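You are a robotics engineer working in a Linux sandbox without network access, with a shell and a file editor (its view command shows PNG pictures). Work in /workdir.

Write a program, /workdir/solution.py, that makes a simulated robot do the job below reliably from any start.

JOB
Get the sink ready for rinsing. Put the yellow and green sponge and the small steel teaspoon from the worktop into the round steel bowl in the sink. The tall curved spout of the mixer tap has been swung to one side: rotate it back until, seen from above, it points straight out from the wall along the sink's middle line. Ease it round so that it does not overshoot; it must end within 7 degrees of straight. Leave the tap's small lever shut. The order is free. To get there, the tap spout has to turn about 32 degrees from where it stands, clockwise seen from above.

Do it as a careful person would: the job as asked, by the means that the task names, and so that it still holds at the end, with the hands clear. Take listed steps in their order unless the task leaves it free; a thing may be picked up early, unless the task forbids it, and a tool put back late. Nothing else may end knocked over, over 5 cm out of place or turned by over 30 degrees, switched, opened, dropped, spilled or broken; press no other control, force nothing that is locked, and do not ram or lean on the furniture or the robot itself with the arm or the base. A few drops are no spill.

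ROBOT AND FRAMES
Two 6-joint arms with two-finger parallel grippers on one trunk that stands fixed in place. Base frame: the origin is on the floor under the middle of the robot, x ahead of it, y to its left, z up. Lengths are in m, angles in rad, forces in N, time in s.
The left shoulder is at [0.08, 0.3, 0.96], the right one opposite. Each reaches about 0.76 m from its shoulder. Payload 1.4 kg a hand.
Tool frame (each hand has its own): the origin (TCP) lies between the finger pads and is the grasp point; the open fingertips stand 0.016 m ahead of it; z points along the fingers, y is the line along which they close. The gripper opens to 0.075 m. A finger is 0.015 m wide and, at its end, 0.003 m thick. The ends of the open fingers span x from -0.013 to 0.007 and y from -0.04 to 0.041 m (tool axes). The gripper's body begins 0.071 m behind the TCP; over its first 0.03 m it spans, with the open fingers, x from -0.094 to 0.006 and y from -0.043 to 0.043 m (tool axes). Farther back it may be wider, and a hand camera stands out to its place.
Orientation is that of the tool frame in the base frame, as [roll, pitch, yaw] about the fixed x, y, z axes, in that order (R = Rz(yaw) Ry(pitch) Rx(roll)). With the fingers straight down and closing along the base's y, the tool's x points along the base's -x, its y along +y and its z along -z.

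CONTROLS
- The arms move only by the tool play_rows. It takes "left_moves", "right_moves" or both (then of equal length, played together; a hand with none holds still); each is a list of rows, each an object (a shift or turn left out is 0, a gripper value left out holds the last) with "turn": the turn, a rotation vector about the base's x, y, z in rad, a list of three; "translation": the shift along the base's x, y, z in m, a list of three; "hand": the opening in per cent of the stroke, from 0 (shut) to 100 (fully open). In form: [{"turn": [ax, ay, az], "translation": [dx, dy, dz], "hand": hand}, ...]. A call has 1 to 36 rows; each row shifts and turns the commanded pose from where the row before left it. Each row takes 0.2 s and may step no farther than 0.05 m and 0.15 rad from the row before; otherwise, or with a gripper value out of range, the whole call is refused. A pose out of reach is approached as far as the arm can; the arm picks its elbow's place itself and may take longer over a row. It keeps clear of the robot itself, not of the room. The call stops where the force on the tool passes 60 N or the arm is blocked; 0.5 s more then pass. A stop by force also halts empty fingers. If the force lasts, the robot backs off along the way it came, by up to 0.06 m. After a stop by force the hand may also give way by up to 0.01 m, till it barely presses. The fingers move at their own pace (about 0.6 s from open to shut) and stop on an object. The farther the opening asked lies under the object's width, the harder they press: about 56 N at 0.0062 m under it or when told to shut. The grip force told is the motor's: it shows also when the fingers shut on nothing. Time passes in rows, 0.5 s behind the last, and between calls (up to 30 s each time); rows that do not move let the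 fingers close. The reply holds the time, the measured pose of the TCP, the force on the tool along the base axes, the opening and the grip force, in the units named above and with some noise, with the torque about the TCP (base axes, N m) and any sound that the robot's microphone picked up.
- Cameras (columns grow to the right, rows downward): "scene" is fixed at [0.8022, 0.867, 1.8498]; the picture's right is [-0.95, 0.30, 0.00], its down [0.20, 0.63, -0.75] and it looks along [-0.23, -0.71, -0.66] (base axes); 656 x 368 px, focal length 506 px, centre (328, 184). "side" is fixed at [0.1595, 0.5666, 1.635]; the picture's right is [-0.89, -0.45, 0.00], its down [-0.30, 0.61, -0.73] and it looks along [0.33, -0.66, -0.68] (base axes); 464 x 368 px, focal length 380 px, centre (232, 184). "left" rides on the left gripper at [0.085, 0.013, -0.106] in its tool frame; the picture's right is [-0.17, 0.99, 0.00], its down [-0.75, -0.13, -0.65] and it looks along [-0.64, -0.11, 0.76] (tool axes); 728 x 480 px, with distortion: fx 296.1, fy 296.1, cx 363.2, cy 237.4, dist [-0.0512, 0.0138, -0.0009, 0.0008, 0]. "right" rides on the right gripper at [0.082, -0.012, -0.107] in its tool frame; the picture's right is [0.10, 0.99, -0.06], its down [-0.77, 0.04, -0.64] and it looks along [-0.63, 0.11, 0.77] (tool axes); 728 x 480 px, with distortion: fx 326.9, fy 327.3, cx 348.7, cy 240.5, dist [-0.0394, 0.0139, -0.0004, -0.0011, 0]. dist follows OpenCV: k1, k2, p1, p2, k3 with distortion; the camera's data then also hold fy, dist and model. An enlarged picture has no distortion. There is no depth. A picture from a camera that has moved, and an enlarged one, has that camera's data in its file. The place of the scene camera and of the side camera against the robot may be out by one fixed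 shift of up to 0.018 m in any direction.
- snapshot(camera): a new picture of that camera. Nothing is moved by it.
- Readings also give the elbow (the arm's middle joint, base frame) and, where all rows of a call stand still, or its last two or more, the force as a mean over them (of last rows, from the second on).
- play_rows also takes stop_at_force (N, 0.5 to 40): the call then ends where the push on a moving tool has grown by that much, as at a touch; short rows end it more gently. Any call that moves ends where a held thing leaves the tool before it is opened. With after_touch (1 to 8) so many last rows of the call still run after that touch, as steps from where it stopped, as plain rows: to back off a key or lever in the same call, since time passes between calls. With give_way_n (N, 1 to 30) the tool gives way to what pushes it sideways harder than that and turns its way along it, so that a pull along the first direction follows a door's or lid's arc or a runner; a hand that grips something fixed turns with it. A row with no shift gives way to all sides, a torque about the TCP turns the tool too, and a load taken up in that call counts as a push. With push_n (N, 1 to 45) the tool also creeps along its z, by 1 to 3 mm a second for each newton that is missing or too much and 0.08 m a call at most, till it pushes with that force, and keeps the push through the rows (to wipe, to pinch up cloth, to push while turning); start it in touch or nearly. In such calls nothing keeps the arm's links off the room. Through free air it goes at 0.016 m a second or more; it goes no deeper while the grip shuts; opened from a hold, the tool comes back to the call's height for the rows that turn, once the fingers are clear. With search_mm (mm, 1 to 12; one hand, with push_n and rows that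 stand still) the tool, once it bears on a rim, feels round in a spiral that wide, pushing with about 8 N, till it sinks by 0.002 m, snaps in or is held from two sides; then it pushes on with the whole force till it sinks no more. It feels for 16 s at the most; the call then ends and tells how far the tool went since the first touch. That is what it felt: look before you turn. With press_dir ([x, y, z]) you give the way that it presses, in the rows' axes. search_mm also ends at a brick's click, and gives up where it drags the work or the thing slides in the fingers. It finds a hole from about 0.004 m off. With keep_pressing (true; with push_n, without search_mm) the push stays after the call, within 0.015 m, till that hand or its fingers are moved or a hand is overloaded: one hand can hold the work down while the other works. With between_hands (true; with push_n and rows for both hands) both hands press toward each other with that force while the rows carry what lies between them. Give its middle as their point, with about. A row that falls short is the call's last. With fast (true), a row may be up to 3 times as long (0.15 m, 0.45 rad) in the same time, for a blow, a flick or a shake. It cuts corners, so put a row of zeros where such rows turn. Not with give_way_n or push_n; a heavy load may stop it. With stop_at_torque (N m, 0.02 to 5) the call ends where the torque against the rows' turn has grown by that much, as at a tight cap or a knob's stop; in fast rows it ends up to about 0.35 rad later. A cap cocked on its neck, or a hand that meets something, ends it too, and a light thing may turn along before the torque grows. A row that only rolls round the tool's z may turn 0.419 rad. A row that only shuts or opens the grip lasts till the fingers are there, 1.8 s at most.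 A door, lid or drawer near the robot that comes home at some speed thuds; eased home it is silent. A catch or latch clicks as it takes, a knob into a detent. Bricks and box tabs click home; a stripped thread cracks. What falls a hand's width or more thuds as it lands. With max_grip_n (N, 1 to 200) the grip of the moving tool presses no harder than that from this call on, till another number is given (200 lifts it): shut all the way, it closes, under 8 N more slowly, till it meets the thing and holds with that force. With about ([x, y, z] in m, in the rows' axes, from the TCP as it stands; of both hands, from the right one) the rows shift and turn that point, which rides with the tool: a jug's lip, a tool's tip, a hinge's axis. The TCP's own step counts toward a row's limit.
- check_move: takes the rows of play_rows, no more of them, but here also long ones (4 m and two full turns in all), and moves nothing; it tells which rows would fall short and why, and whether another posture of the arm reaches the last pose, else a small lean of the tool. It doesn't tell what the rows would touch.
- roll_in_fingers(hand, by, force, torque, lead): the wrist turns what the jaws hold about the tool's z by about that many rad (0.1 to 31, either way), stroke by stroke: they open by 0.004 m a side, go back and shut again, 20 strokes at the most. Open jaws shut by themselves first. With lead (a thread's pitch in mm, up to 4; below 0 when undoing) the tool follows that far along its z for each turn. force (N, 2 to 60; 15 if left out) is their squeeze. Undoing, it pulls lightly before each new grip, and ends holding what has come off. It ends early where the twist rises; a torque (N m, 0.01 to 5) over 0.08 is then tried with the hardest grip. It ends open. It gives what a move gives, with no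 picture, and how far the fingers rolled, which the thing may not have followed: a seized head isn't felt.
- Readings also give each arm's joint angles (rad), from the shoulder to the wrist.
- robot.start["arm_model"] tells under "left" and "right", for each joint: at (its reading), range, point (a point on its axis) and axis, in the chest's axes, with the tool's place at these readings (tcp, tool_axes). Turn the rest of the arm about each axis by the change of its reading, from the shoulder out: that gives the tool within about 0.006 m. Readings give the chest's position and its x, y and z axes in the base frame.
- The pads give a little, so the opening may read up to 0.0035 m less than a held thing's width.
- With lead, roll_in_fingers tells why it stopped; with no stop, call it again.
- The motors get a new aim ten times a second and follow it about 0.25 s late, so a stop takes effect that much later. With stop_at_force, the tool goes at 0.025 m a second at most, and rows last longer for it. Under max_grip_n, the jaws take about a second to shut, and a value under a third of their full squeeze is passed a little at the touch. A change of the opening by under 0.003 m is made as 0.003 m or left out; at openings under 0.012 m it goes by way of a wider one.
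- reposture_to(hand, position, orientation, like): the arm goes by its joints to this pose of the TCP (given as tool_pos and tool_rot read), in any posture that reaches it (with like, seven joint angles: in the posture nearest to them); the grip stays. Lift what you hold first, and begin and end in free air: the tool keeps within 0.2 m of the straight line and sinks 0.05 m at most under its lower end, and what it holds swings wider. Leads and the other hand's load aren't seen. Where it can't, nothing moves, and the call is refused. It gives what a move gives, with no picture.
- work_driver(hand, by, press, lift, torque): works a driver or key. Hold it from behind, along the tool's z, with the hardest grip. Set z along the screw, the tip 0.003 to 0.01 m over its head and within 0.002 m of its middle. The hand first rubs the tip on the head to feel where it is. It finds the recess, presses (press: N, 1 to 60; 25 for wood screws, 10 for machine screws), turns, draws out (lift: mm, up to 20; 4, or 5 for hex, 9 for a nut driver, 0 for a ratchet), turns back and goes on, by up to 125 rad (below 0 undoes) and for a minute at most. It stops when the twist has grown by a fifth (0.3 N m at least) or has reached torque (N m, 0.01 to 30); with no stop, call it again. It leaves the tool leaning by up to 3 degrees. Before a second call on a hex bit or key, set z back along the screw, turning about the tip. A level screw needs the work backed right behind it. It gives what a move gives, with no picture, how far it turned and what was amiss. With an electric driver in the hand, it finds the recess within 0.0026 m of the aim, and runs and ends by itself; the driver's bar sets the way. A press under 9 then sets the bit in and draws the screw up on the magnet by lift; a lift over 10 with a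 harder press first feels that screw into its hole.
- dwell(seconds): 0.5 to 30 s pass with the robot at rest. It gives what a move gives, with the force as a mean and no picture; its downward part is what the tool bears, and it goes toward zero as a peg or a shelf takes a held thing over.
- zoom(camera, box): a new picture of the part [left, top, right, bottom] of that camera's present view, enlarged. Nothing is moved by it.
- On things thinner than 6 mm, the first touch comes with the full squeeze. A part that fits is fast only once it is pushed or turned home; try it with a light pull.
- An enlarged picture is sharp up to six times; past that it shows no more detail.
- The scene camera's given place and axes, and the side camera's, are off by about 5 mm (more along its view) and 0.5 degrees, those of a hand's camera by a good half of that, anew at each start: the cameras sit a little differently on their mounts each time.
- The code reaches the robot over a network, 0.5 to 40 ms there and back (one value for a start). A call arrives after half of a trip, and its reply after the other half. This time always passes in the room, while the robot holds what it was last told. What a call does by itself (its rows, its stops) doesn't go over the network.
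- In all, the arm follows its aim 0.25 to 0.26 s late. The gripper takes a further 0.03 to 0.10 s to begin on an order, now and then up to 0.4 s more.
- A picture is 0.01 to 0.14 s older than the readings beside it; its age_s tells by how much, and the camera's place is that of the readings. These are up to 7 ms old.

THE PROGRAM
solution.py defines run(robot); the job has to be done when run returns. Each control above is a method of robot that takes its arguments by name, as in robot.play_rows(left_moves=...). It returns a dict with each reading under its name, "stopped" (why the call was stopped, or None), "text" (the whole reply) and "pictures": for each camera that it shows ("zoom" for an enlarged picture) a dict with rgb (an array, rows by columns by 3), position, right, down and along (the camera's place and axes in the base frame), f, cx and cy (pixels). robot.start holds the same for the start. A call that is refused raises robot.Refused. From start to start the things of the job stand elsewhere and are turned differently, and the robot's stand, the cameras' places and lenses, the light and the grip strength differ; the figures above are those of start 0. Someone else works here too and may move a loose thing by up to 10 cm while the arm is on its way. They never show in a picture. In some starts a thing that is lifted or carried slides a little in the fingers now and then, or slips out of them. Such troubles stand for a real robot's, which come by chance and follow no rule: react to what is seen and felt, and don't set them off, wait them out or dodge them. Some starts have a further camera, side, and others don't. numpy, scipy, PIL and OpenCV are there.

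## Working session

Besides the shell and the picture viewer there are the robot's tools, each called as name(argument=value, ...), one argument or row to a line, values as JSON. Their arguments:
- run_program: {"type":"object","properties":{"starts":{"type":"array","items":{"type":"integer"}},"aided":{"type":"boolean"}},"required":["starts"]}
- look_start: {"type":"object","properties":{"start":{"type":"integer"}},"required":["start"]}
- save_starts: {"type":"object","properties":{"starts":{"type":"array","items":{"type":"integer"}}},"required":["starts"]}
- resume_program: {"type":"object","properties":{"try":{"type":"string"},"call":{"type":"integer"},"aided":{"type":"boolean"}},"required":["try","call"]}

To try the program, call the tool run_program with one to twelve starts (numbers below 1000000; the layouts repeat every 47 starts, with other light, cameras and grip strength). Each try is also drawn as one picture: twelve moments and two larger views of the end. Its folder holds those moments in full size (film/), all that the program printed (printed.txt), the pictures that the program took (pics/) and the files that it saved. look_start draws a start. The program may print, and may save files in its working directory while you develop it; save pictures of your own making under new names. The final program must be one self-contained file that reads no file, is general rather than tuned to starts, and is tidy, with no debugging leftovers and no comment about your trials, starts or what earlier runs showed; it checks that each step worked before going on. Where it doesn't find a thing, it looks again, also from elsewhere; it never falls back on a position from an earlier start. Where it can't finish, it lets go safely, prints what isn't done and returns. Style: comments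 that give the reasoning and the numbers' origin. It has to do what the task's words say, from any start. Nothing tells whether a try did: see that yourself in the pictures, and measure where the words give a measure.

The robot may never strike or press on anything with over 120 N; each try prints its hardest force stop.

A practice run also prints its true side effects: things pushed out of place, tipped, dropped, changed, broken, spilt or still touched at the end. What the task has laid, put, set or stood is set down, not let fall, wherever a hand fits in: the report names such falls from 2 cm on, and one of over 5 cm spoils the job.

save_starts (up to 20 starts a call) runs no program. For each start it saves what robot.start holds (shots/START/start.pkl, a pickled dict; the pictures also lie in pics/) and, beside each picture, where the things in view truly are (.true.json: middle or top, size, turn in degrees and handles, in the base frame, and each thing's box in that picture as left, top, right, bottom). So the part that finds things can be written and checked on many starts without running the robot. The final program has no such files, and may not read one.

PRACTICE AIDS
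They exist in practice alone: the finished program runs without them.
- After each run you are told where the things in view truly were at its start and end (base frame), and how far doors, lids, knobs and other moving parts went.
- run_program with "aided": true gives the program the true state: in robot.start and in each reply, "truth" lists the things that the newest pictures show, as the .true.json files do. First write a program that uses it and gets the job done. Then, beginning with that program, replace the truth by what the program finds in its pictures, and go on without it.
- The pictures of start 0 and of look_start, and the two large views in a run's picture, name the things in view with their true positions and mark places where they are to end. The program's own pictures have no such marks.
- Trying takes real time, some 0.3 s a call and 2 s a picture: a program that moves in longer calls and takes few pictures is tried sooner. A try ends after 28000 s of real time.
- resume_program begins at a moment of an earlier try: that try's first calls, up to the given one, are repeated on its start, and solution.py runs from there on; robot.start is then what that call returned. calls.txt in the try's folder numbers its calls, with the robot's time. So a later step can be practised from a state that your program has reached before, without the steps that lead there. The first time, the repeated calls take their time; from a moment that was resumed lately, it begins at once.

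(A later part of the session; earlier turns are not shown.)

```bash
cd /workdir && sed -n 760,1130p dev/sol.py
```

```text
    return np.column_stack([places[:, 0, :2], yaw])


def likeliest_spoon(top, guesses, expected):
    """The teaspoon, from the best pose in each group of guesses; None if nothing is like it."""
    def likeliest(face_down):
        def score(poses):
            # Where another picture has just shown it, a poorer likeness is enough.
            known = expected and length(poses[:, :2] - expected.position[:2]) < 0.012
            return spoon_likeness(top, poses, face_down) + (0 if known is None else 0.15 * known)

        starts = [poses[in_batches(score, poses).argmax()] for poses in guesses]
        fits = [best_on_grids(score, start, [0.002, 0.002, 0.03], 3) for start in starts]
        pose, likeness = max(fits, key=lambda fit: fit[1], default=(np.zeros(3), 0.0))
        return Lying("teaspoon", pose[:2], pose[2], SPOON_SIZE, likeness, face_down)

    spoon = likeliest(expected is not None and expected.face_down)
    if not spoon.sure:
        # A spoon that has slipped may lie on its other face. From above or along the handle
        # the two look alike, so only a far better likeness tells.
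        turned_over = likeliest(not spoon.face_down)
        if turned_over.sure and turned_over.certainty > spoon.certainty + 0.3:
            return turned_over
    return spoon if spoon.certainty > 0.55 else None


def find_spoon(top, expected=None):
    """The teaspoon, right of the sink or before it, or None."""
    # The far corner, out of the arms' reach, holds only the kettle's cord.
    sideways = top_points(0, np.arange(TOP_SHAPE[1]))[:, 1]
    allowed = top.grey & (sideways > SIDE_WALL + 0.17) & (sideways < 0.2)
    guesses = [np.array([[*expected.position[:2], turn_of(expected.axes)[2]]])] if expected else []
    for bar, heading in smooth_bars(top, allowed):
        # The handle slopes, so an oblique view turns it by up to 0.3 rad. The bowl may be at
        # either end.
        turns = heading + np.arange(-0.3, 0.31, 0.04)
        guesses.append(poses_around(top.view.cast(bar, 0.007), np.arange(-0.009, 0.052, 0.003),
                                    [-0.002, 0, 0.002], np.r_[turns, turns + np.pi]))
    return likeliest_spoon(top, guesses, expected)


def comb_for_spoon(top, place):
    """Try every pose within 10 cm of a place. That is slow, but it finds the teaspoon hard by
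    another thing too, where its handle does not stand out as a bar."""
    guesses = [poses_around(place, np.arange(-0.1, 0.1, 0.008), np.arange(-0.1, 0.1, 0.004), yaws)
               for yaws in np.split(np.radians(np.arange(0, 360, 4)), 18)]
    return likeliest_spoon(top, guesses, None)


FINDERS = {"sponge": find_sponge, "teaspoon": find_spoon}


class BowlPicture:
    """What a view shows through the bowl's mouth, in cells of 1 mm."""
    CELLS = xyz(*0.001 * np.mgrid[-120:121, -120:121], BOWL_WALL[-1, 1])
    INSIDE = length(CELLS[..., :2]) < BOWL_WALL[-2, 0] - 0.008

    def __init__(self, top, bowl):
        rgb = top.view.sample(bowl + self.CELLS, blurred(top.view.rgb, 1))
        self.level = brightness(rgb) - blurred(brightness(rgb), 15)
        green, yellow = sponge_colours(tint(rgb) - top.cast)
        # The steel mirrors the sponge's colours, so the scourer's green marks its place best.
        self.colours = [opened(mask & self.INSIDE, 7) for mask in (green, yellow)]
        # The sponge's corners rest on the curved wall, so its top is some 4 cm high.
        self.sight_lines = top.view.cast(bowl + self.CELLS, BASIN_FLOOR + 0.04) - bowl

    def sponge(self, empty):
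        """Where the sponge lies from the bowl's middle: 6 cm² of a colour that the empty bowl
        did not show, a ninth of its face. None if it is not there."""
        for now, before in zip(self.colours, empty.colours):
            if np.sum(now & ~before) > 600:
                return self.sight_lines[now & ~before].mean(0)
        return None

    def shows_more_than(self, before):
        """Whether 1 cm² differs by a fifth from all that was within 3 mm of it before."""
        darker = cv2.erode(before.level, np.ones((7, 7))) - self.level
        brighter = self.level - cv2.dilate(before.level, np.ones((7, 7)))
        return np.sum(self.INSIDE & (np.maximum(darker, brighter) > 0.2)) > 100


# ------------------------------------------------------- where the hands truly are

def match_speckle(reference, view, search, least):
    """Points of the worktop and the pixels where a view shows them, found by sliding 3 cm
    patches of it over the reference by up to search cells."""
    half = 24
    rgb = view.from_above(CORNER, TOP_SHAPE, CELL)
    known, speckle = (blurred(level, 1) - blurred(level, 8)
                      for level in (reference.level, brightness(rgb)))
    padded = np.pad(np.clip(known, -0.3, 0.3), search)
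    cells = combinations(*(np.arange(half, size - half, half) for size in TOP_SHAPE))
    spots = top_points(*cells.T)
    # Specks 2 to 3 mm across need 0.3 pixels a millimetre, foreshortening included.
    detail = view.pixels_per_metre(spots) * unit(view.position - spots)[:, 2]
    points, pixels = [], []
    for index in np.flatnonzero((detail > 300) & view.shows(spots)):
        row, column = cells[index]
        patch = np.s_[row - half:row + half, column - half:column + half]
        if np.median(np.abs(speckle[patch])) < 0.012 or rgb[patch].max(-1).min() == 0:
            continue
        window = padded[row - half:row + half + 2 * search,
                        column - half:column + half + 2 * search]
        likeness = cv2.matchTemplate(window, speckle[patch], cv2.TM_CCOEFF_NORMED)
        _, best, _, (x, y) = cv2.minMaxLoc(likeness)
        if best > least and 0 < min(x, y) and max(x, y) < 2 * search:
            before, peak, after = xyz(likeness[y - 1:y + 2, x], likeness[y, x - 1:x + 2])
            between = (before - after) / np.minimum(2 * (before - 2 * peak + after), -1e-6)
            points.append(top_points(*cells[index] + [y, x] + between - search))
            pixels.append(view.pixels(spots[index]))
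    return np.array(points), np.array(pixels)


def pose_on_speckle(reference, view, doubt):
    """The view posed by the speckle, and the covariance of its shift and turn; or None."""
    given = view

    def posed(change):
        return given.posed(given.position + change[:3], turned(change[3:]) @ given.axes)

    change = np.zeros(6)
    # A wrong pose warps the patches, so the first round has to accept a poorer likeness.
    for search, least, tolerance in ((int(doubt / CELL), 0.42, 0.002), (14, 0.5, 0.0015),
                                     (5, 0.55, 0.001)):
        points, pixels = match_speckle(reference, view, search, least)
        if len(points) < 15:
            return None
        _, agree = cv2.findHomography(pixels, points[:, :2].copy(), cv2.RANSAC, tolerance,
                                      maxIters=20000)
        if agree is None or agree.sum() < 15:
            return None
        points, pixels = points[agree[:, 0] > 0], pixels[agree[:, 0] > 0]
        # The weak pull toward the given pose (3 cm, 0.1 rad) steadies a narrow set of points.
        fit = least_squares(lambda guess: np.r_[(posed(guess).pixels(points) - pixels).ravel(),
                                                guess[:3] / 0.03, guess[3:] / 0.1], change)
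        change, view = fit.x, posed(fit.x)
    return view, np.linalg.inv(fit.jac.T @ fit.jac) * 0.5 ** 2


class Calibration:
    """Where the sink stands, and by how much each arm's readings are off.

    The fingertips lie several degrees from where they are read, and nearly all of that
    is a fixed offset in each joint. Each hand picture that is posed on the speckle is
    one measurement of those offsets, of the camera's mount and of the sink's place.
    """
    # Expected errors: six joints, then the hand camera's shift and turn on its mount.
    ARM_SPREAD = np.r_[np.radians([0.7, 0.7, 0.7, 3, 1.5, 2.5]), [0.002] * 3, [0.005] * 3]
    # What fixed offsets leave unexplained in one picture: play, sag, and the top view's warp.
    PLAY = np.diag([0.001] * 3 + [0.004] * 3) ** 2

    def __init__(self, given, fitted):
        self.given, self.fitted = given, fitted
        self.sink = self.first_sink = sink_under(given, fitted)
        self.errors = {hand: np.zeros(12) for hand in ROOT}
        self.sightings = []

    def knows(self, hand):
        return sum(sighting[0] == hand for sighting in self.sightings)

    @staticmethod
    def camera(sink, errors, hand, read, mount):
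        posture = Posture(hand, read + errors[:6])
        return (sink.from_base(posture.tcp + posture.axes @ (mount[0] + errors[6:9])),
                sink.axes.T @ posture.axes @ turned(errors[9:]) @ mount[1])

    def add(self, hand, read, mount, view, covariance):
        weights = np.linalg.inv(np.linalg.cholesky(covariance + self.PLAY))
        sightings = self.sightings + [(hand, read, mount, view.position, view.axes, weights)]

        def unpacked(guess):
            return Sink(*guess[:5]), dict(zip(ROOT, guess[5:].reshape(2, 12) * self.ARM_SPREAD))

        def misses(guess):
            sink, errors = unpacked(guess)
            # The scene camera is good to 8 mm and 0.4 degrees; the robot stands within 1 cm.
            rows = [guess[5:], (sink.to_base(self.fitted.position) - self.given.position) / 0.008,
                    [(guess[3] - self.first_sink.numbers[3]) / 0.007,
                     (guess[2] - WORKTOP_HEIGHT * sink.scale) / 0.008]]
            for arm, joints, bracket, position, axes, weight in sightings:
                place, frame = self.camera(sink, errors[arm], arm, joints, bracket)
                rows.append(weight @ np.r_[place - position, turn_of(frame @ axes.T)])
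            return np.concatenate(rows)

        start = np.r_[self.sink.numbers, np.ravel(list(self.errors.values()) / self.ARM_SPREAD)]
        fit = least_squares(misses, start, x_scale="jac")
        # A picture six times its expected error off was matched wrongly, or taken in motion.
        if length(fit.fun[-6:]) < 6:
            self.sightings = sightings
            self.sink, self.errors = unpacked(fit.x)


# ----------------------------------------------------- the robot and the room as solids

# Balls (x, y, z, radius) in the tool frame, from the gripper's stated sizes and its
# pictures. A finger is a wedge that widens toward -x; its y counts from its pad.
FINGER_BALLS = np.array([
    [-0.002, 0.001, 0.0135, 0.0025], [0.004, 0.001, 0.0135, 0.0025],
    [0.002, 0.004, 0.0, 0.004], [-0.014, 0.004, 0.0, 0.004],
    [-0.001, 0.007, -0.02, 0.007], [-0.03, 0.007, -0.02, 0.007],
    [-0.004, 0.01, -0.04, 0.01], [-0.046, 0.01, -0.04, 0.01],
    [-0.006, 0.012, -0.059, 0.012], [-0.043, 0.012, -0.059, 0.012], [-0.08, 0.012, -0.064, 0.012]])
BODY_BALLS = np.vstack([
    combinations([-0.083, -0.056, -0.03, -0.003], [-0.034, 0.034], [-0.075], [0.013]),  # plate
    combinations([-0.083, -0.003], [-0.011, 0.011], [-0.075], [0.013]),
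    [[-0.082, 0, -0.095, 0.017]],
    combinations([-0.044], [0], [-0.1, -0.125, -0.15, -0.175], [0.031]),                # motor
    combinations([0.0, 0.02, 0.04, 0.06], [0], [-0.12], [0.012]),                       # stalk
    [[0.09, 0, -0.119, 0.026]]])                                                        # camera
# The first balls of an arm are those of its pads, the last those of its upper arm.
PADS, UPPER_BALLS = 8, 8
# The arms stand on a beam, given as its front, half width and top in the base frame.
BEAM = (0.115, 0.4, 0.895)


def arm_balls(posture, opening):
    """Centres in the base frame and radii of the balls that stand for an arm."""
    finger = FINGER_BALLS + [0, opening / 2, 0, 0]
    gripper = np.vstack([np.stack([finger, finger * [1, -1, 1, 1]], 1).reshape(-1, 4), BODY_BALLS])
    links = [(posture.swing - back * posture.swing_axis, 0.037) for back in (0.03, 0.06)]
    links += [(posture.wrist - back * posture.forearm, 0.04) for back in (0, 0.05, 0.1, 0.15)]
    links += [(posture.wrist - back * posture.forearm, 0.045) for back in (0.2, 0.245)]
    links += [(posture.elbow + share * (posture.shoulder - posture.elbow), 0.048)
              for share in (0, 0.25, 0.5, 0.75, 1)] + [(posture.shoulder - 0.04 * UP, 0.048)]
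    centres = np.concatenate([placed(posture.tcp, posture.axes, gripper[:, :3]),
                              np.stack([centre for centre, _ in links], -2)], -2)
    return centres, np.r_[gripper[:, 3], [radius for _, radius in links]]


def thing_balls(thing):
    """Balls (x, y, z, radius) that stand for a thing, in its own frame."""
    if thing.name == "teaspoon":
        # Its bowl may roll to any side in the grip.
        x, radii = [-0.065, -0.03, 0.005, 0.046, 0.064], [0.003, 0.004, 0.003, 0.011, 0.005]
        return xyz(x, 0, np.maximum(spoon_section(x, thing.face_down)[1], radii), radii)
    x, y, z = thing.size / 2 - 0.005
    return combinations([-x, 0, x], [-y, y], [0.005, 0.005 + 2 * z], [0.005])


def segment_distance(points, start, end):
    offsets, span = points - start, np.subtract(end, start)
    share = np.clip(dot(offsets, span) / dot(span, span), 0, 1)
    return length(offsets - share[..., None] * span)


class Room:
    """What the arms have to keep off, in the sink's frame."""
    STEP = 0.008
    # Whatever is over 9 cm high counts as high as the spray bottle, the highest thing there.
    LOW, TALL = 0.09, 0.28

    def __init__(self):
        self.cells = xyz(np.arange(FRONT_EDGE - 0.1, WALL, self.STEP)[:, None],
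                         np.arange(SIDE_WALL, -0.15, self.STEP)[None], 0)
        self.field = self.bowl = self.spout = None
        # The things that lie on the worktop, and the top of the sponge once it is in the bowl.
        self.lying, self.bed = {}, None

    def carve(self, tops):
        """Map the worktop anew: nothing stands where a sight line runs to bare speckle, or to
        the sponge, which is kept track of by itself."""
        heights = self.TALL * ((self.cells[..., 0] > FRONT_EDGE + 0.012)
                               & (self.cells[..., 1] < -SINK_RIM[2] - 0.012))
        sponge = self.lying.get("sponge")
        for top in tops:
            # The bare cells spill some 3 mm over the edges of things.
            bare = cv2.erode(opened(top.bare, 45).view(np.uint8), np.ones((9, 9)))
            for z in np.arange(0, self.LOW, self.STEP):
                points = self.cells + z * UP
                free = lookup(bare, top.pixels(points)) > 0
                for level in np.linspace(0, sponge.size[2], 4) if sponge else ():
                    spots = (top.view.cast(points, level) - sponge.position) @ sponge.axes
                    free |= (np.abs(spots[..., :2]) < sponge.size[:2] / 2 + 0.012).all(-1)
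                heights[free] = np.minimum(heights[free], z)
        # Slivers under 2 cm wide or high are glare, cord or spoon, and in nobody's way.
        heights = ndimage.grey_opening(heights, 3)
        levels = np.arange(0, self.TALL + 0.1, self.STEP)
        solid = (levels < heights[..., None]) & (heights[..., None] > 0.02)
        solid[-1, 0] = True
        # Triggers and nozzles overhang a bottle's foot by up to 3 cm.
        overhang = np.interp(levels, [0.11, 0.15], [0, 0.03])
        self.field = (ndimage.distance_transform_edt(~solid, self.STEP) - self.STEP / 2 - overhang
                      - ndimage.distance_transform_edt(solid, self.STEP))

    def from_worktop(self, points):
        x, z = points[..., 0], points[..., 2]
        beside = np.maximum(-outside_of(BASIN, points), FRONT_EDGE - x)
        return np.minimum(corner_distance(beside, z - RIM_HEIGHT), z - BASIN_FLOOR)

    def from_bowl(self, points):
        section = xyz(length((points - self.bowl)[..., :2]), points[..., 2] - self.bowl[2])
        return np.min([segment_distance(section, *piece)
                       for piece in zip(BOWL_WALL[:-1], BOWL_WALL[1:])], 0)

    def from_spout(self, points, angle):
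        """The spout alone; angle may be an array that matches the points."""
        x, y, z = np.moveaxis(points, -1, 0)
        out, side = -x * np.cos(angle) - y * np.sin(angle), y * np.cos(angle) - x * np.sin(angle)
        bow = np.hypot(out - SPOUT_REACH / 2, np.maximum(z - SPOUT_BEND, 0)) - SPOUT_REACH / 2
        under = np.maximum(SPOUT_MOUTH - z, 0) * (out > SPOUT_REACH / 2)
        return np.sqrt(bow ** 2 + side ** 2 + under ** 2) - SPOUT_RADIUS

    def from_others(self, points):
        """Walls, the tap's body and lever, and all that stands on the worktop."""
        x, y, z = np.moveaxis(points, -1, 0)
        cells = np.moveaxis((points - self.cells[0, 0]) / self.STEP, -1, 0)
        # Nothing is needed left of the sink, so all of it counts as high as the dish rack.
        rack = corner_distance(np.maximum(0.3 - y, FRONT_EDGE + 0.06 - x), z - 0.13)
        return np.min([WALL - x, y - SIDE_WALL, rack,
                       segment_distance(points, (0, -0.03, 0), (0, -0.04, 0.12)) - 0.055,
                       ndimage.map_coordinates(self.field, cells, order=1, mode="nearest")], 0)

    def from_lying(self, points, wanted):
        """The sponge and the spoon on the worktop, but for the wanted one."""
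        gaps = np.ones(points.shape[:-1])
        for thing in self.lying.values():
            if thing.name != wanted:
                outside = np.abs((points - thing.position) @ thing.axes) - thing.size / [2, 2, 1]
                gaps = np.minimum(gaps, corner_distance(
                    corner_distance(outside[..., 0], outside[..., 1]), outside[..., 2]))
        return gaps

    def space_around(self, thing):
        """How far a lying thing is from the worktop's edges and from all else on it."""
        spots = placed(thing.position, thing.axes, thing_balls(thing)[:, :3])
        return np.min([spots[..., 0] - FRONT_EDGE, outside_of(SINK_RIM, spots),
                       self.from_others(spots), self.from_lying(spots, thing.name)], 0).min(-1)


# --------------------------------------------------------------------- planning

PARKED = np.array([0, -0.8, 2.2, 1.1, 0, 0])
OTHER = {"left": "right", "right": "left"}
# Each wish below costs 1 when it is only just tolerable, and much more beyond that.
WORKABLE = 12.0
# This leaves 2 cm between each finger and the spout.
SPOUT_OPENING = 0.062


def wish(value, good, tolerable):
    shortfall = np.maximum((good - value) / (good - tolerable), 0)
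    return np.minimum(shortfall, 1) ** 2 + 30 * np.maximum(shortfall - 1, 0)


class Plan(dict):
    """Arrays that describe many candidate plans, or the values of the chosen one."""
    __getattr__ = dict.__getitem__


class Planner:
    """Searches postures. Joint angles here are the true ones, not those that are read."""

    def __init__(self, room, calibration):
        self.room, self.calibration = room, calibration
        self.random = np.random.default_rng(0)

    @property
    def sink(self):
        return self.calibration.sink

    def search(self, candidates, ranges, rounds=14):
        """The cheapest plan: scatter over the ranges, then ever closer round the best."""
        low, high = np.array(ranges, float).T
        tried = self.random.uniform(low, high, (1500, len(low)))
        for spread in np.geomspace(0.2, 0.008, rounds):
            costs = in_batches(lambda batch: candidates(*batch.T).cost, tried)
            best = tried[np.argsort(costs)[:25]]
            steps = self.random.normal(0, spread, (400, len(low))) * (high - low)
            steps *= self.random.random(steps.shape) < 0.5
            tried = np.vstack([best, np.clip(np.repeat(best, 16, 0) + steps, low, high)])
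        plans = Plan(candidates(*tried.T), numbers=tried)
```

```bash
cd /workdir && sed -n 1130,1365p dev/sol.py
```

```text
        plans = Plan(candidates(*tried.T), numbers=tried)
        return Plan({key: values[plans.cost.argmin()] for key, values in plans.items()})

    def strain(self, hand, joints):
        """The cost of coming near the joints' ends. A nearly straight elbow is hard to steer."""
        read = joints - self.calibration.errors[hand][:6]
        to_ends = np.minimum(read - LOWEST, HIGHEST - read)[..., [0, 1, 3, 4, 5]]
        bend = np.minimum(read, joints)[..., 2] - CRANK
        return (wish(to_ends, 0.12, 0.04).sum(-1) + wish(bend, 0.55, 0.2)
                + wish(read[..., 2], 2.8, 3))

    def from_robot(self, hand, centres):
        """How near balls come to the beam and to the other arm, which is parked."""
        x, y, z = np.moveaxis(centres, -1, 0)
        beam = corner_distance(np.maximum(x - BEAM[0], np.abs(y) - BEAM[1]), z - BEAM[2])
        parked = corner_distance(x - 0.27, np.abs(y - ROOT[OTHER[hand]][1]) - 0.07)
        return np.minimum(beam, parked)

    def gaps(self, hand, joints, opening, wanted=None, spout=None):
        """For each ball of the arm, its gap to what it may work close to, and to all else."""
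        posture = Posture(hand, joints)
        centres, radii = arm_balls(posture, opening)
        points = self.sink.from_base(centres)
        room = self.room
        near = np.min([room.from_worktop(points), room.from_bowl(points),
                       room.from_spout(points, room.spout if spout is None else spout)], 0)
        far = np.minimum(room.from_others(points), room.from_lying(points, wanted))
        upper_arm = segment_distance(centres, ROOT[hand] - 0.04 * UP, posture.elbow[..., None, :])
        own = np.minimum(self.from_robot(hand, centres), upper_arm - 0.05) - radii
        own[..., -UPPER_BALLS - 1:] = 1
        return near * self.sink.scale - radii, np.minimum(far * self.sink.scale - radii, own)

    def clearance(self, hand, joints, opening, load=None):
        """The least gap of the arm and of its load (balls in the tool frame) to anything."""
        least = np.minimum(*self.gaps(hand, joints, opening)).min(-1)
        if load is not None:
            least = np.minimum(least, self.load_gap(hand, joints, load))
        return least

    def load_gap(self, hand, joints, load):
        posture = Posture(hand, joints)
        points = self.sink.from_base(placed(posture.tcp, posture.axes, load[..., :3]))
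        room = self.room
        return (np.min([room.from_worktop(points), room.from_bowl(points), room.from_others(points),
                        room.from_spout(points, room.spout), room.from_lying(points, None)], 0)
                - load[..., 3]).min(-1)

    def path(self, hand, start, goal, opening, load, margin):
        """Joint waypoints that keep the margin, or near the ends what those leave of it."""
        ends = np.array([start, goal])
        end_gaps, end_tcps = self.clearance(hand, ends, opening, load), Posture(hand, ends).tcp
        shares = np.linspace(0, 1, 10)[1:, None]

        def candidates(*detour):
            corners = np.linspace(start, goal, 4) + np.pad(xyz(*detour).reshape(-1, 2, 6),
                                                           ((0, 0), (1, 1), (0, 0)))
            legs = np.diff(corners, axis=1)
            joints = (corners[:, :-1, None] + shares * legs[:, :, None]).reshape(len(legs), -1, 6)
            tcps = Posture(hand, joints).tcp
            from_ends = length(tcps[..., None, :] - end_tcps)
            needed = np.minimum(margin, (end_gaps - 0.003 + 0.2 * from_ends).min(-1))
            lack = np.maximum(needed - self.clearance(hand, joints, opening, load), 0)
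            # A load stays low, so that it would not fall far.
            height = 0 if load is None else 6 * tcps[..., 2].mean(-1)
            return Plan(corners=corners, lack=lack.max(-1), cost=(
                length(legs).sum(-1) + 100 * lack.max(-1) + 300 * lack.mean(-1) + height
                + 50 * np.maximum(0.12 - slack(corners[:, 1:3]), 0).sum(-1)))

        if candidates(*np.zeros((12, 1))).lack[0] == 0:
            return ends
        for width in (0.5, 1.2):
            plan = self.search(candidates, [(-width, width)] * 12, rounds=5)
            if plan.lack < margin / 2:
                return plan.corners
        raise Trouble(f"there is no free way for the {hand} arm")

    def way_in(self, hand, tcp, axes, back, opening, wanted, pad_gap):
        """Joints along a straight way in to a pose, and what it costs to go there."""
        shares = np.array([1, 0.6, 0.3, 0])[:, None]
        joints = joints_for(hand, tcp[:, None] + shares * back[:, None], axes[:, None])
        near, far = self.gaps(hand, joints, opening, wanted)
        pads = near[..., :PADS].min(-1)
        # The calibration is good to about 3 mm at the fingers and 5 mm farther up the arm.
        cost = (self.strain(hand, joints).max(-1) + wish(far.min((1, 2)), 0.03, 0.006)
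                + wish(near[..., PADS:].min((1, 2)), 0.014, 0.005)
                + wish(pads[:, 0], 0.03, 0.015) + wish(pads.min(-1), pad_gap + 0.004, pad_gap))
        return joints, cost

    def grips(self, hand, thing, along, pitch, lean, side, steep):
        """Grips across a thing: pitched about the closing line, leant about the thing's length."""
        facing = self.sink.axes @ thing.axes @ about("z", np.pi * (side > 0))
        axes = facing @ pointing(0.0, pitch, lean)
        if thing.name == "sponge":
            opening, floor = STROKE, 0.004
            height = np.full_like(along, thing.size[2] - 0.014)
            cost = wish(np.abs(lean), 0.03, 0.22) + wish(np.abs(along), 0.004, 0.03)
        else:
            # The soft arm may press its fingertips 3 mm into the worktop: so they are
            # sure to be under the handle, which is only 2 mm thick.
            opening, floor = 0.026, -0.003
            height = np.zeros_like(along)
            # Leaning, the upper fingertip passes over the handle unless that arches high enough.
            half_width, arch = spoon_section(along, thing.face_down)
            bite = arch - (opening / 2 + half_width + 0.003) * np.abs(np.sin(lean))
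            cost = (wish(np.abs(lean), 0.05, 0.5) + wish(np.abs(along + 0.004), 0.006, 0.045)
                    + wish(bite, 0.005, 0.002))
        tcp = self.sink.to_base(thing.spot(along, height))
        tips = FINGER_BALLS[:PADS // 2]
        down = (-axes[:, 2, ::2] @ tips[:, :3:2].T + tips[:, 3]
                + np.abs(axes[:, 2, 1:2]) * (tips[:, 1] + opening / 2)).max(-1)
        lacking = np.maximum(self.sink.origin[2] + floor + down - tcp[:, 2], 0)
        tcp = tcp + axes[..., 2] * (lacking / axes[:, 2, 2])[:, None]
        # The way in lies between the fingers, from along them to as steep as can be.
        inward = (facing @ pointing(0.0, pitch * (1 - steep), lean))[..., 2]
        joints, way = self.way_in(hand, tcp, axes, -0.075 * inward, opening, thing.name, -0.012)
        balls = thing_balls(thing)
        centres = self.sink.to_base(placed(thing.position, thing.axes, balls[:, :3]))
        load = np.concatenate([(centres - tcp[:, None]) @ axes,
                               np.broadcast_to(balls[:, 3:], (len(tcp), len(balls), 1))], -1)
        return Plan(cost=cost + way, way=way, joints=joints, load=load,
                    opening=np.full(len(tcp), opening))

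    @staticmethod
    def grip_ranges(thing):
        along = (-0.03, 0.03) if thing.name == "sponge" else (-0.048, 0.012)
        return [along, (-1.0, 1.0), (-0.55, 0.55), (-1, 1), (0, 1)]

    RELEASE_RANGES = [(-0.05, 0.05), (-0.05, 0.05), (-0.3, 1.0), (-0.9, 0.9), (-2.05, 2.05), (0, 1)]

    def releases(self, hand, load, opening, x, y, tilt, lean, roll, steep):
        """Poses in which the load just rests in the bowl, or on the sponge if that is there."""
        bed = xyz(0, 0, BOWL_WALL[0, 1]) if self.room.bed is None else self.room.bed
        toward = self.sink.to_base(self.room.bowl) - ROOT[hand]
        axes = pointing(np.arctan2(toward[1], toward[0]), tilt, lean) @ about("z", roll)
        offsets, radii = load[..., :3] @ flipped(axes), load[..., 3]
        middle = offsets.mean(-2)
        offsets = (offsets - middle[:, None]) @ self.sink.axes / self.sink.scale
        out = length((offsets + xyz(x, y, 0)[:, None])[..., :2]) + 0.4 * radii
        ground = np.maximum(np.interp(out, *BOWL_WALL.T), bed[2])
        height = (ground + radii - offsets[..., 2]).max(-1)
        tcp = self.sink.to_base(self.room.bowl + xyz(x, y, height)) - middle
        back = 0.13 * unit(steep[:, None] * UP - (1 - steep[:, None]) * axes[..., 2])
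        joints, cost = self.way_in(hand, tcp, axes, back, opening, None, 0.0)
        # A tilted load tips flat when it is let go; by under 2 cm, that is still setting it
        # down. The pads have to stand steep, or it stays lying on the lower one.
        settling = height - max(bed[2] + SPOON_SIZE[2] / 2, SPONGE_SIZE[2] / 2 + 0.003)
        past_lip = self.load_gap(hand, joints[:, :2], load[..., None, :, :]).min(-1)
        cost += (4 * wish(settling, 0.0, 0.026) + wish(np.abs(axes[:, 2, 1]), 0.35, 0.6)
                 + wish(np.hypot(x - bed[0], y - bed[1]), 0.008, 0.045)
                 + wish(past_lip, 0.015, 0.004))
        return Plan(cost=cost, joints=joints, settling=settling)

    def release(self, hand, load, opening):
        return self.search(lambda *numbers: self.releases(hand, load, opening, *numbers),
                           self.RELEASE_RANGES)

    def grip_for_bowl(self, hand, thing):
        """The best grip with which this hand can also lay the thing into the bowl."""
        def candidates(*numbers):
            grips = self.grips(hand, thing, *numbers[:5])
            releases = self.releases(hand, grips.load, grips.opening[0], *numbers[5:])
            return Plan(grips, cost=grips.cost + releases.cost)

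        return self.search(candidates, self.grip_ranges(thing) + self.RELEASE_RANGES, rounds=24)

    def grip_for_relay(self, hand, thing):
        """The best way to lay the thing where and as the hand nearer the bowl takes it well."""
        next_hand = min(ROOT, key=lambda arm: length(self.sink.to_base(self.room.bowl) - ROOT[arm]))

        def candidates(*numbers):
            x, y, turn = numbers[10:13]
            laid = thing.moved(xyz(x, y, 0), about("z", turn) @ thing.axes)
            grips = self.grips(hand, thing, *numbers[:5])
            downs = self.grips(hand, laid, *numbers[:5])
            second = self.grips(next_hand, laid, *numbers[5:10])
            releases = self.releases(next_hand, second.load, second.opening[0], *numbers[13:])
            cost = (grips.cost + downs.way + second.cost + releases.cost
                    + wish(self.room.space_around(laid), 0.03, 0.012)
                    + length(laid.position - thing.position))
            return Plan(grips, cost=cost, down=downs.joints)

        spot = [(FRONT_EDGE, -0.25), (-0.6, -SINK_RIM[2]), (-2.0, 2.0)]
        ranges = 2 * self.grip_ranges(thing) + spot + self.RELEASE_RANGES
        return self.search(candidates, ranges, rounds=40)

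    def drags(self, hand, thing, along, tilt, lean, roll, steep, veer, pull):
        """Ways to set the shut fingertips on a thing and draw it nearer. Nearly level fingers
        reach a hand's breadth farther than any grip from above."""
        if thing.name == "sponge":
            # The scourer holds the fingertips once they dent it.
            height, cost = thing.size[2] - 0.01, wish(np.abs(along), 0.004, 0.025)
        else:
            # The neck is too narrow to press on; the handle and the hollow are not.
            height = np.interp(along, [-0.056, 0.0, 0.04], [0.002, 0.011, 0.002]) - 0.003
            cost = np.interp(along, [-0.03, -0.01, 0.01, 0.03, 0.042], [0, 1, 10, 10, 0])
        spot = self.sink.to_base(thing.spot(along, height))
        heading = np.arctan2(*(spot - ROOT[hand]).T[1::-1])
        axes = pointing(heading, tilt, lean) @ about("z", roll)
        tips = combinations([-0.004, 0.006], [-0.003, 0.003], [FINGERTIP]) @ flipped(axes)
        tcp = spot - tips[np.arange(len(tips)), tips[..., 2].argmin(-1)]
        shift = -pull[:, None] * about("z", heading + veer)[..., 0]
        back = 0.06 * unit(steep[:, None] * UP - (1 - steep[:, None]) * axes[..., 2])
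        (joints, way), (down, end) = (self.way_in(hand, place, axes, back, 0.0, thing.name, -0.008)
                                      for place in (tcp, tcp + shift))
        for share, space in ((0.3, 0.0), (0.6, 0.004), (1, 0.012)):
            drawn = thing.moved(thing.position + share * shift @ self.sink.axes, thing.axes)
            cost = cost + wish(self.room.space_around(drawn), space + 0.015, space)
        return Plan(cost=cost + way + end + wish(pull * np.cos(veer), 0.1, 0.05) + 0.3 * tilt,
                    joints=joints, drawn=down, opening=0 * pull)

    def drag(self, hand, thing):
        along = (-0.03, 0.03) if thing.name == "sponge" else (-0.048, 0.048)
        return self.search(lambda *numbers: self.drags(hand, thing, *numbers),
                           [along, (0.2, 1.3), (-0.9, 0.9), (-2.0, 2.0), (0.4, 1), (-1.2, 1.2),
                            (0.04, 0.12)], rounds=24)

    def aimed(self, hand, plan, thing):
        """The same grip or drag, for the thing as it is seen now."""
        numbers = plan.numbers[:, None]
        again = (self.drags(hand, thing, *numbers) if "drawn" in plan
                 else self.grips(hand, thing, *numbers[:5]))
        return Plan(plan, joints=again.joints[0])

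    def sweep(self, hand, start, end):
        """A way to hold the spout just above its mouth and lead it from one angle to another."""
        shares = np.linspace(0, 1, 6)
        angles = start + shares * (end - start)

        def candidates(first, last, tilt, height, depth):
            askew = first[:, None] + shares * (last - first)[:, None]
            axes = self.sink.axes @ pointing(angles + askew, tilt[:, None])
            tube = height[:, None, None] * UP - SPOUT_REACH * about("z", angles)[..., 0]
            tcp = self.sink.to_base(tube) + depth[:, None, None] * axes[..., 2]
            # The hand comes and goes along its fingers.
            order = [0, *range(len(shares)), -1]
            back = 0.06 * np.r_[1, 0 * shares, 1][:, None] * axes[:, order][..., 2]
```

```bash
cd /workdir && cp dev/sol.py solution.py && cp dev/sol.py dev/final_v1.py && grep -n -i -E "truth|open\(|pickle|import " solution.py; wc -l solution.py; md5sum solution.py; free -m
```

```text
10:import contextlib
11:import copy
13:import cv2
14:import numpy as np
15:from scipy import ndimage
16:from scipy.optimize import least_squares
17:from scipy.spatial.transform import Rotation
1963 solution.py
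932160dd74a40ac82815813abf803f69  solution.py
               total        used        free      shared  buff/cache   available
Mem:            3984         357        3578          13         291        3627
Swap:              0           0           0
```

run_program(
  starts=[30,31,32,33,34],
)

```text
start 30: the program ran to its end; ended at 501 s after 283 calls; force stops 0; side effects: none; picture: runs/032_start30/film.png
truly, at the start (base frame, m): sponge middle [0.411, -0.217, 0.919]; steel mixing bowl middle [0.662, 0.115, 0.797], turned -116.0 degrees; teaspoon middle [0.592, -0.121, 0.91], turned 116.0 degrees; tap spout middle [0.796, 0.169, 1.171], turned to 32.0 degrees (shut 0.0, open 60.0); dish brush middle [0.514, -0.512, 0.924], turned -103.0 degrees; kettle switch middle [0.635, -0.502, 0.94], turned to 0.0 degrees (shut 0.0, open 14.0); top drawer middle [0.576, -0.423, 0.774], slid to 0.0 (shut 0.0, open 0.468); kettle base plug middle [0.596, -0.711, 1.07], turned -179.0 degrees
truly, at the end (base frame, m): sponge middle [0.658, 0.117, 0.756]; steel mixing bowl middle [0.66, 0.115, 0.797], turned -117.0 degrees; teaspoon middle [0.645, 0.124, 0.775], turned 141.0 degrees; tap spout middle [0.783, 0.206, 1.171], turned to 2.7 degrees (shut 0.0, open 60.0); dish brush middle [0.514, -0.512, 0.924], turned -103.0 degrees; top drawer middle [0.576, -0.423, 0.774], slid to 0.0 (shut 0.0, open 0.468)
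truly, parts that move: tap spout turns from 0 (shut) to 60 (open) degrees: 32 at the start, 2.7 to 32.5 on the way, 2.7 at the end; kettle switch turns from 0 (shut) to 14 (open) degrees: 0 at the start, 0 to 0 on the way, 0 at the end; top drawer slides from 0 (shut) to 468 (open) mm: 0 at the start, 0 to 0 on the way, 0 at the end; spray bottle trigger turns from 0 (shut) to 20 (open) degrees: -0 at the start, -0 to -0 on the way, -0 at the end; kettle lid turns from 0 (shut) to 82 (open) degrees: -0 at the start, -0 to -0 on the way, -0 at the end; washing-up liquid pump slides from 0 (shut) to 13 (open) mm: -0 at the start, -0 to -0 on the way, -0 at the end; tap lever turns from 0 (shut) to 40 (open) degrees: 0 at the start, 0 to 0 on the way, 0 at the end; second drawer slides from 0 (shut) to 468 (open) mm: 0 at the start, 0 to 0 on the way, 0 at the end
Setback: the left hand does not see the teaspoon where it was.
Done: sponge and teaspoon lie in the bowl, and the spout stands 2.5 degrees off straight.

start 31: the program ran to its end; ended at 372 s after 176 calls; force stops 0; side effects: none; picture: runs/032_start31/film.png
truly, at the start (base frame, m): sponge middle [0.373, -0.259, 0.957]; steel mixing bowl middle [0.624, 0.028, 0.831], turned -164.0 degrees; teaspoon middle [0.532, -0.329, 0.948], turned 124.0 degrees; tap spout middle [0.799, 0.063, 1.22], turned to 32.0 degrees (shut 0.0, open 60.0); dish brush middle [0.46, -0.647, 0.962], turned -72.0 degrees; top drawer middle [0.558, -0.548, 0.806], slid to 0.0 (shut 0.0, open 0.486); kettle switch middle [0.617, -0.631, 0.98], turned to 0.0 degrees (shut 0.0, open 14.0); dish rack middle [0.626, 0.6, 1.005], turned -17.0 degrees
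truly, at the end (base frame, m): sponge middle [0.636, 0.026, 0.791]; steel mixing bowl middle [0.624, 0.029, 0.831], turned -164.0 degrees; teaspoon middle [0.609, 0.03, 0.805], turned 127.0 degrees; tap spout middle [0.787, 0.101, 1.22], turned to 2.9 degrees (shut 0.0, open 60.0); dish brush middle [0.46, -0.647, 0.962], turned -72.0 degrees
truly, parts that move: tap spout turns from 0 (shut) to 60 (open) degrees: 32 at the start, 2.9 to 33.4 on the way, 2.9 at the end; top drawer slides from 0 (shut) to 486 (open) mm: 0 at the start, 0 to 0 on the way, 0 at the end; kettle switch turns from 0 (shut) to 14 (open) degrees: 0 at the start, 0 to 0 on the way, 0 at the end; spray bottle trigger turns from 0 (shut) to 20 (open) degrees: -0 at the start, -0 to -0 on the way, -0 at the end; washing-up liquid pump slides from 0 (shut) to 13 (open) mm: -0 at the start, -0 to -0 on the way, -0 at the end; kettle lid turns from 0 (shut) to 82 (open) degrees: -0 at the start, -0 to -0 on the way, -0 at the end; tap lever turns from 0 (shut) to 40 (open) degrees: 0 at the start, 0 to 0 on the way, 0 at the end; second drawer slides from 0 (shut) to 486 (open) mm: 0 at the start, 0 to 0 on the way, 0 at the end
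Done: sponge and teaspoon lie in the bowl, and the spout stands 2.5 degrees off straight.

start 32: the program ran to its end; ended at 521 s after 277 calls; force stops 0; side effects: none; picture: runs/032_start32/film.png
truly, at the start (base frame, m): sponge middle [0.468, -0.149, 0.924]; steel mixing bowl middle [0.657, 0.144, 0.8], turned 1.0 degrees; teaspoon middle [0.569, -0.249, 0.915], turned 87.0 degrees; tap spout middle [0.861, 0.142, 1.18], turned to 32.0 degrees (shut 0.0, open 60.0); dish brush middle [0.491, -0.517, 0.926], turned -136.0 degrees; top drawer middle [0.607, -0.447, 0.776], slid to 0.0 (shut 0.0, open 0.475); second drawer middle [0.607, -0.447, 0.633], slid to 0.0 (shut 0.0, open 0.475); kettle switch middle [0.663, -0.531, 0.946], turned to 0.0 degrees (shut 0.0, open 14.0)
truly, at the end (base frame, m): sponge middle [0.651, 0.157, 0.758]; steel mixing bowl middle [0.65, 0.151, 0.8], turned 2.0 degrees; teaspoon middle [0.638, 0.169, 0.779], turned 94.0 degrees; tap spout middle [0.851, 0.181, 1.18], turned to 1.7 degrees (shut 0.0, open 60.0); dish brush middle [0.491, -0.517, 0.926], turned -136.0 degrees
truly, parts that move: tap spout turns from 0 (shut) to 60 (open) degrees: 32 at the start, 1.7 to 32 on the way, 1.7 at the end; top drawer slides from 0 (shut) to 475 (open) mm: 0 at the start, 0 to 0 on the way, 0 at the end; second drawer slides from 0 (shut) to 475 (open) mm: 0 at the start, 0 to 0 on the way, 0 at the end; kettle switch turns from 0 (shut) to 14 (open) degrees: 0 at the start, 0 to 0 on the way, 0 at the end; kettle lid turns from 0 (shut) to 82 (open) degrees: -0 at the start, -0 to -0 on the way, -0 at the end; spray bottle trigger turns from 0 (shut) to 20 (open) degrees: -0 at the start, -0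 to -0 on the way, -0 at the end; washing-up liquid pump slides from 0 (shut) to 13 (open) mm: -0 at the start, -0 to -0 on the way, -0 at the end; tap lever turns from 0 (shut) to 40 (open) degrees: 0 at the start, 0 to 0 on the way, 0 at the end
Setback: the left hand does not see the sponge where it was.
Done: sponge and teaspoon lie in the bowl, and the spout stands 2.0 degrees off straight.

start 33: the program ran to its end; ended at 356 s after 175 calls; force stops 0; side effects: none; picture: runs/032_start33/film.png
truly, at the start (base frame, m): sponge middle [0.56, -0.48, 0.95]; steel mixing bowl middle [0.62, -0.052, 0.823], turned -128.0 degrees; teaspoon middle [0.676, -0.325, 0.94], turned -5.0 degrees; tap spout middle [0.844, -0.052, 1.211], turned to 32.0 degrees (shut 0.0, open 60.0); dish rack middle [0.674, 0.528, 0.997], turned 19.0 degrees; spray bottle middle [0.692, -0.426, 1.071], turned -131.0 degrees
truly, at the end (base frame, m): sponge middle [0.61, -0.074, 0.789]; steel mixing bowl middle [0.618, -0.053, 0.823], turned -129.0 degrees; teaspoon middle [0.62, -0.076, 0.811], turned 54.0 degrees; tap spout middle [0.83, -0.012, 1.211], turned to 1.2 degrees (shut 0.0, open 60.0)
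truly, parts that move: tap spout turns from 0 (shut) to 60 (open) degrees: 32 at the start, 1.2 to 33 on the way, 1.2 at the end; spray bottle trigger turns from 0 (shut) to 20 (open) degrees: -0 at the start, -0 to -0 on the way, -0 at the end; washing-up liquid pump slides from 0 (shut) to 13 (open) mm: -0 at the start, -0 to -0 on the way, -0 at the end; tap lever turns from 0 (shut) to 40 (open) degrees: 0 at the start, 0 to 0 on the way, 0 at the end; kettle switch turns from 0 (shut) to 14 (open) degrees: 0 at the start, 0 to 0 on the way, 0 at the end; top drawer slides from 0 (shut) to 485 (open) mm: 0 at the start, 0 to 0 on the way, 0 at the end; kettle lid turns from 0 (shut) to 82 (open) degrees: -0 at the start, -0 to -0 on the way, -0 at the end; second drawer slides from 0 (shut) to 485 (open) mm: 0 at the start, 0 to 0 on the way, 0 at the end
Done: sponge and teaspoon lie in the bowl, and the spout stands 0.5 degrees off straight.

start 34: the program ran to its end; ended at 374 s after 195 calls; force stops 0; side effects: none; picture: runs/032_start34/film.png
truly, at the start (base frame, m): sponge middle [0.426, -0.188, 0.923]; steel mixing bowl middle [0.691, 0.195, 0.799], turned 72.0 degrees; teaspoon middle [0.597, -0.118, 0.914], turned -19.0 degrees; tap spout middle [0.809, 0.184, 1.179], turned to 32.0 degrees (shut 0.0, open 60.0); dish brush middle [0.486, -0.443, 0.928], turned -41.0 degrees; top drawer middle [0.596, -0.422, 0.776], slid to 0.0 (shut 0.0, open 0.475); plug middle [0.862, 0.411, 0.923], turned -91.0 degrees; kettle switch middle [0.658, -0.501, 0.945], turned to 0.0 degrees (shut 0.0, open 14.0); second drawer middle [0.596, -0.422, 0.632], slid to 0.0 (shut 0.0, open 0.475); tap lever middle [0.875, 0.168, 0.979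], turned to 0.0 degrees (shut 0.0, open 40.0)
truly, at the end (base frame, m): sponge middle [0.665, 0.196, 0.766]; steel mixing bowl middle [0.69, 0.196, 0.799], turned 73.0 degrees; teaspoon middle [0.68, 0.233, 0.768], turned -6.0 degrees; tap spout middle [0.795, 0.221, 1.179], turned to 2.8 degrees (shut 0.0, open 60.0); dish brush middle [0.486, -0.443, 0.928], turned -41.0 degrees
truly, parts that move: tap spout turns from 0 (shut) to 60 (open) degrees: 32 at the start, 2.8 to 33.4 on the way, 2.8 at the end; top drawer slides from 0 (shut) to 475 (open) mm: 0 at the start, 0 to 0 on the way, 0 at the end; kettle switch turns from 0 (shut) to 14 (open) degrees: 0 at the start, 0 to 0 on the way, 0 at the end; second drawer slides from 0 (shut) to 475 (open) mm: 0 at the start, 0 to 0 on the way, 0 at the end; tap lever turns from 0 (shut) to 40 (open) degrees: 0 at the start, 0 to 0 on the way, 0 at the end; kettle lid turns from 0 (shut) to 82 (open) degrees: -0 at the start, -0 to -0 on the way, -0 at the end; spray bottle trigger turns from 0 (shut) to 20 (open) degrees: -0 at the start, -0 to -0 on the way, -0 at the end; washing-up liquid pump slides from 0 (shut) to 13 (open) mm: -0 at the start, -0 to -0 on the way, -0 at the end
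Done: sponge and teaspoon lie in the bowl, and the spout stands 3.0 degrees off straight.
```

View /workdir/runs/032_start33/film.png

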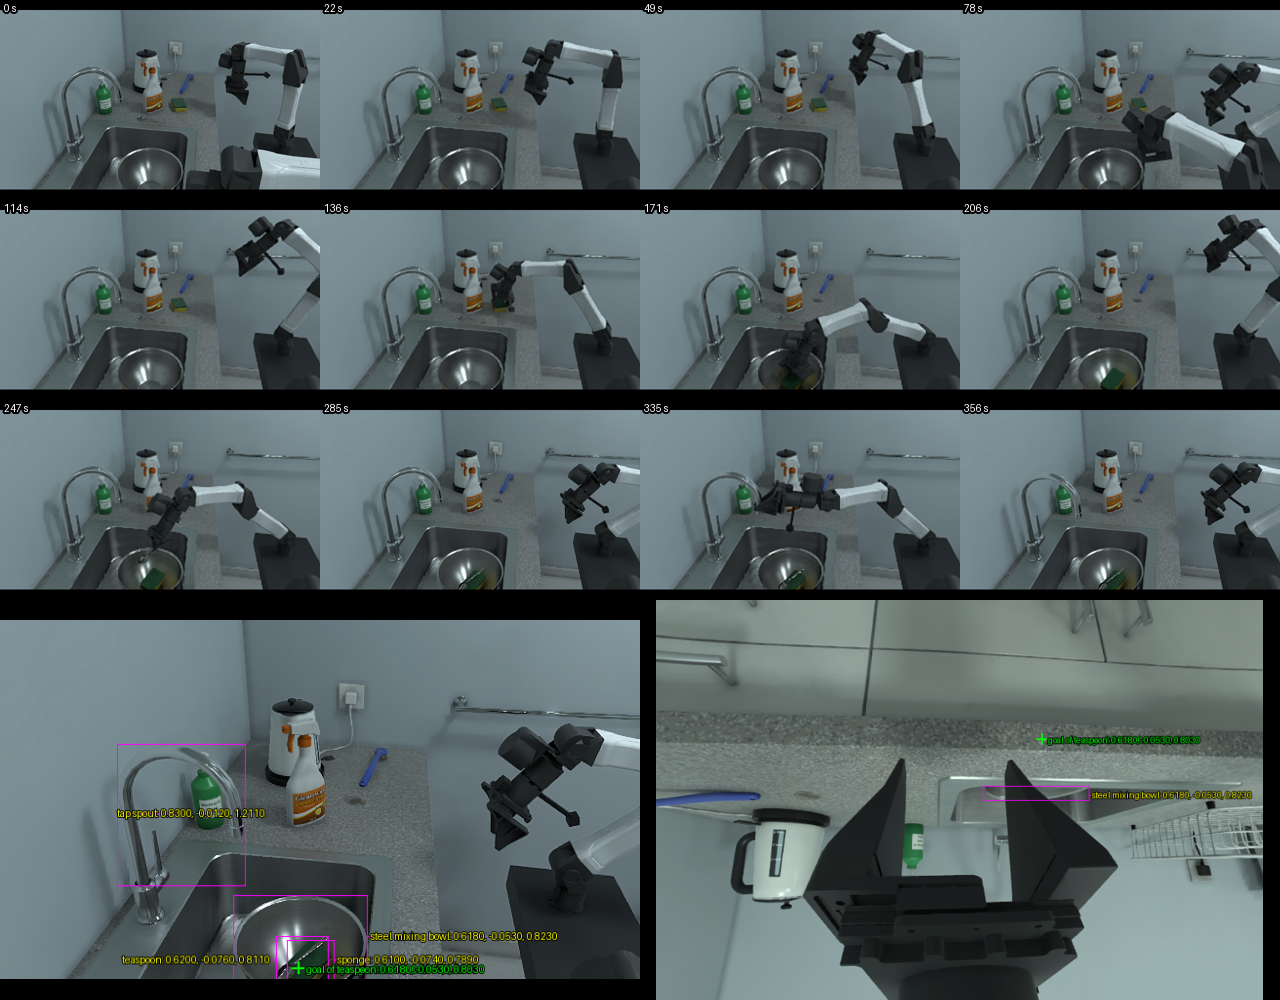

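```bash
cd /workdir && ls runs/032_start30 runs/032_start30/film; python -c "
from PIL import Image
import glob
print(Image.open('runs/032_start30/film.png').size)
for f in sorted(glob.glob('runs/032_start30/film/*')): print(f, Image.open(f).size)"
```

```text
runs/032_start30:
calls.txt
film
film.png
pics
printed.txt
solution.py

runs/032_start30/film:
00_0s.png
01_29s.png
02_59s.png
03_92s.png
04_143s.png
05_184s.png
06_220s.png
07_275s.png
08_320s.png
09_388s.png
10_431s.png
11_501s.png
(1280, 1000)
runs/032_start30/film/00_0s.png (640, 400)
runs/032_start30/film/01_29s.png (640, 400)
runs/032_start30/film/02_59s.png (640, 400)
runs/032_start30/film/03_92s.png (640, 400)
runs/032_start30/film/04_143s.png (640, 400)
runs/032_start30/film/05_184s.png (640, 400)
runs/032_start30/film/06_220s.png (640, 400)
runs/032_start30/film/07_275s.png (640, 400)
runs/032_start30/film/08_320s.png (640, 400)
runs/032_start30/film/09_388s.png (640, 400)
runs/032_start30/film/10_431s.png (640, 400)
runs/032_start30/film/11_501s.png (640, 400)
```

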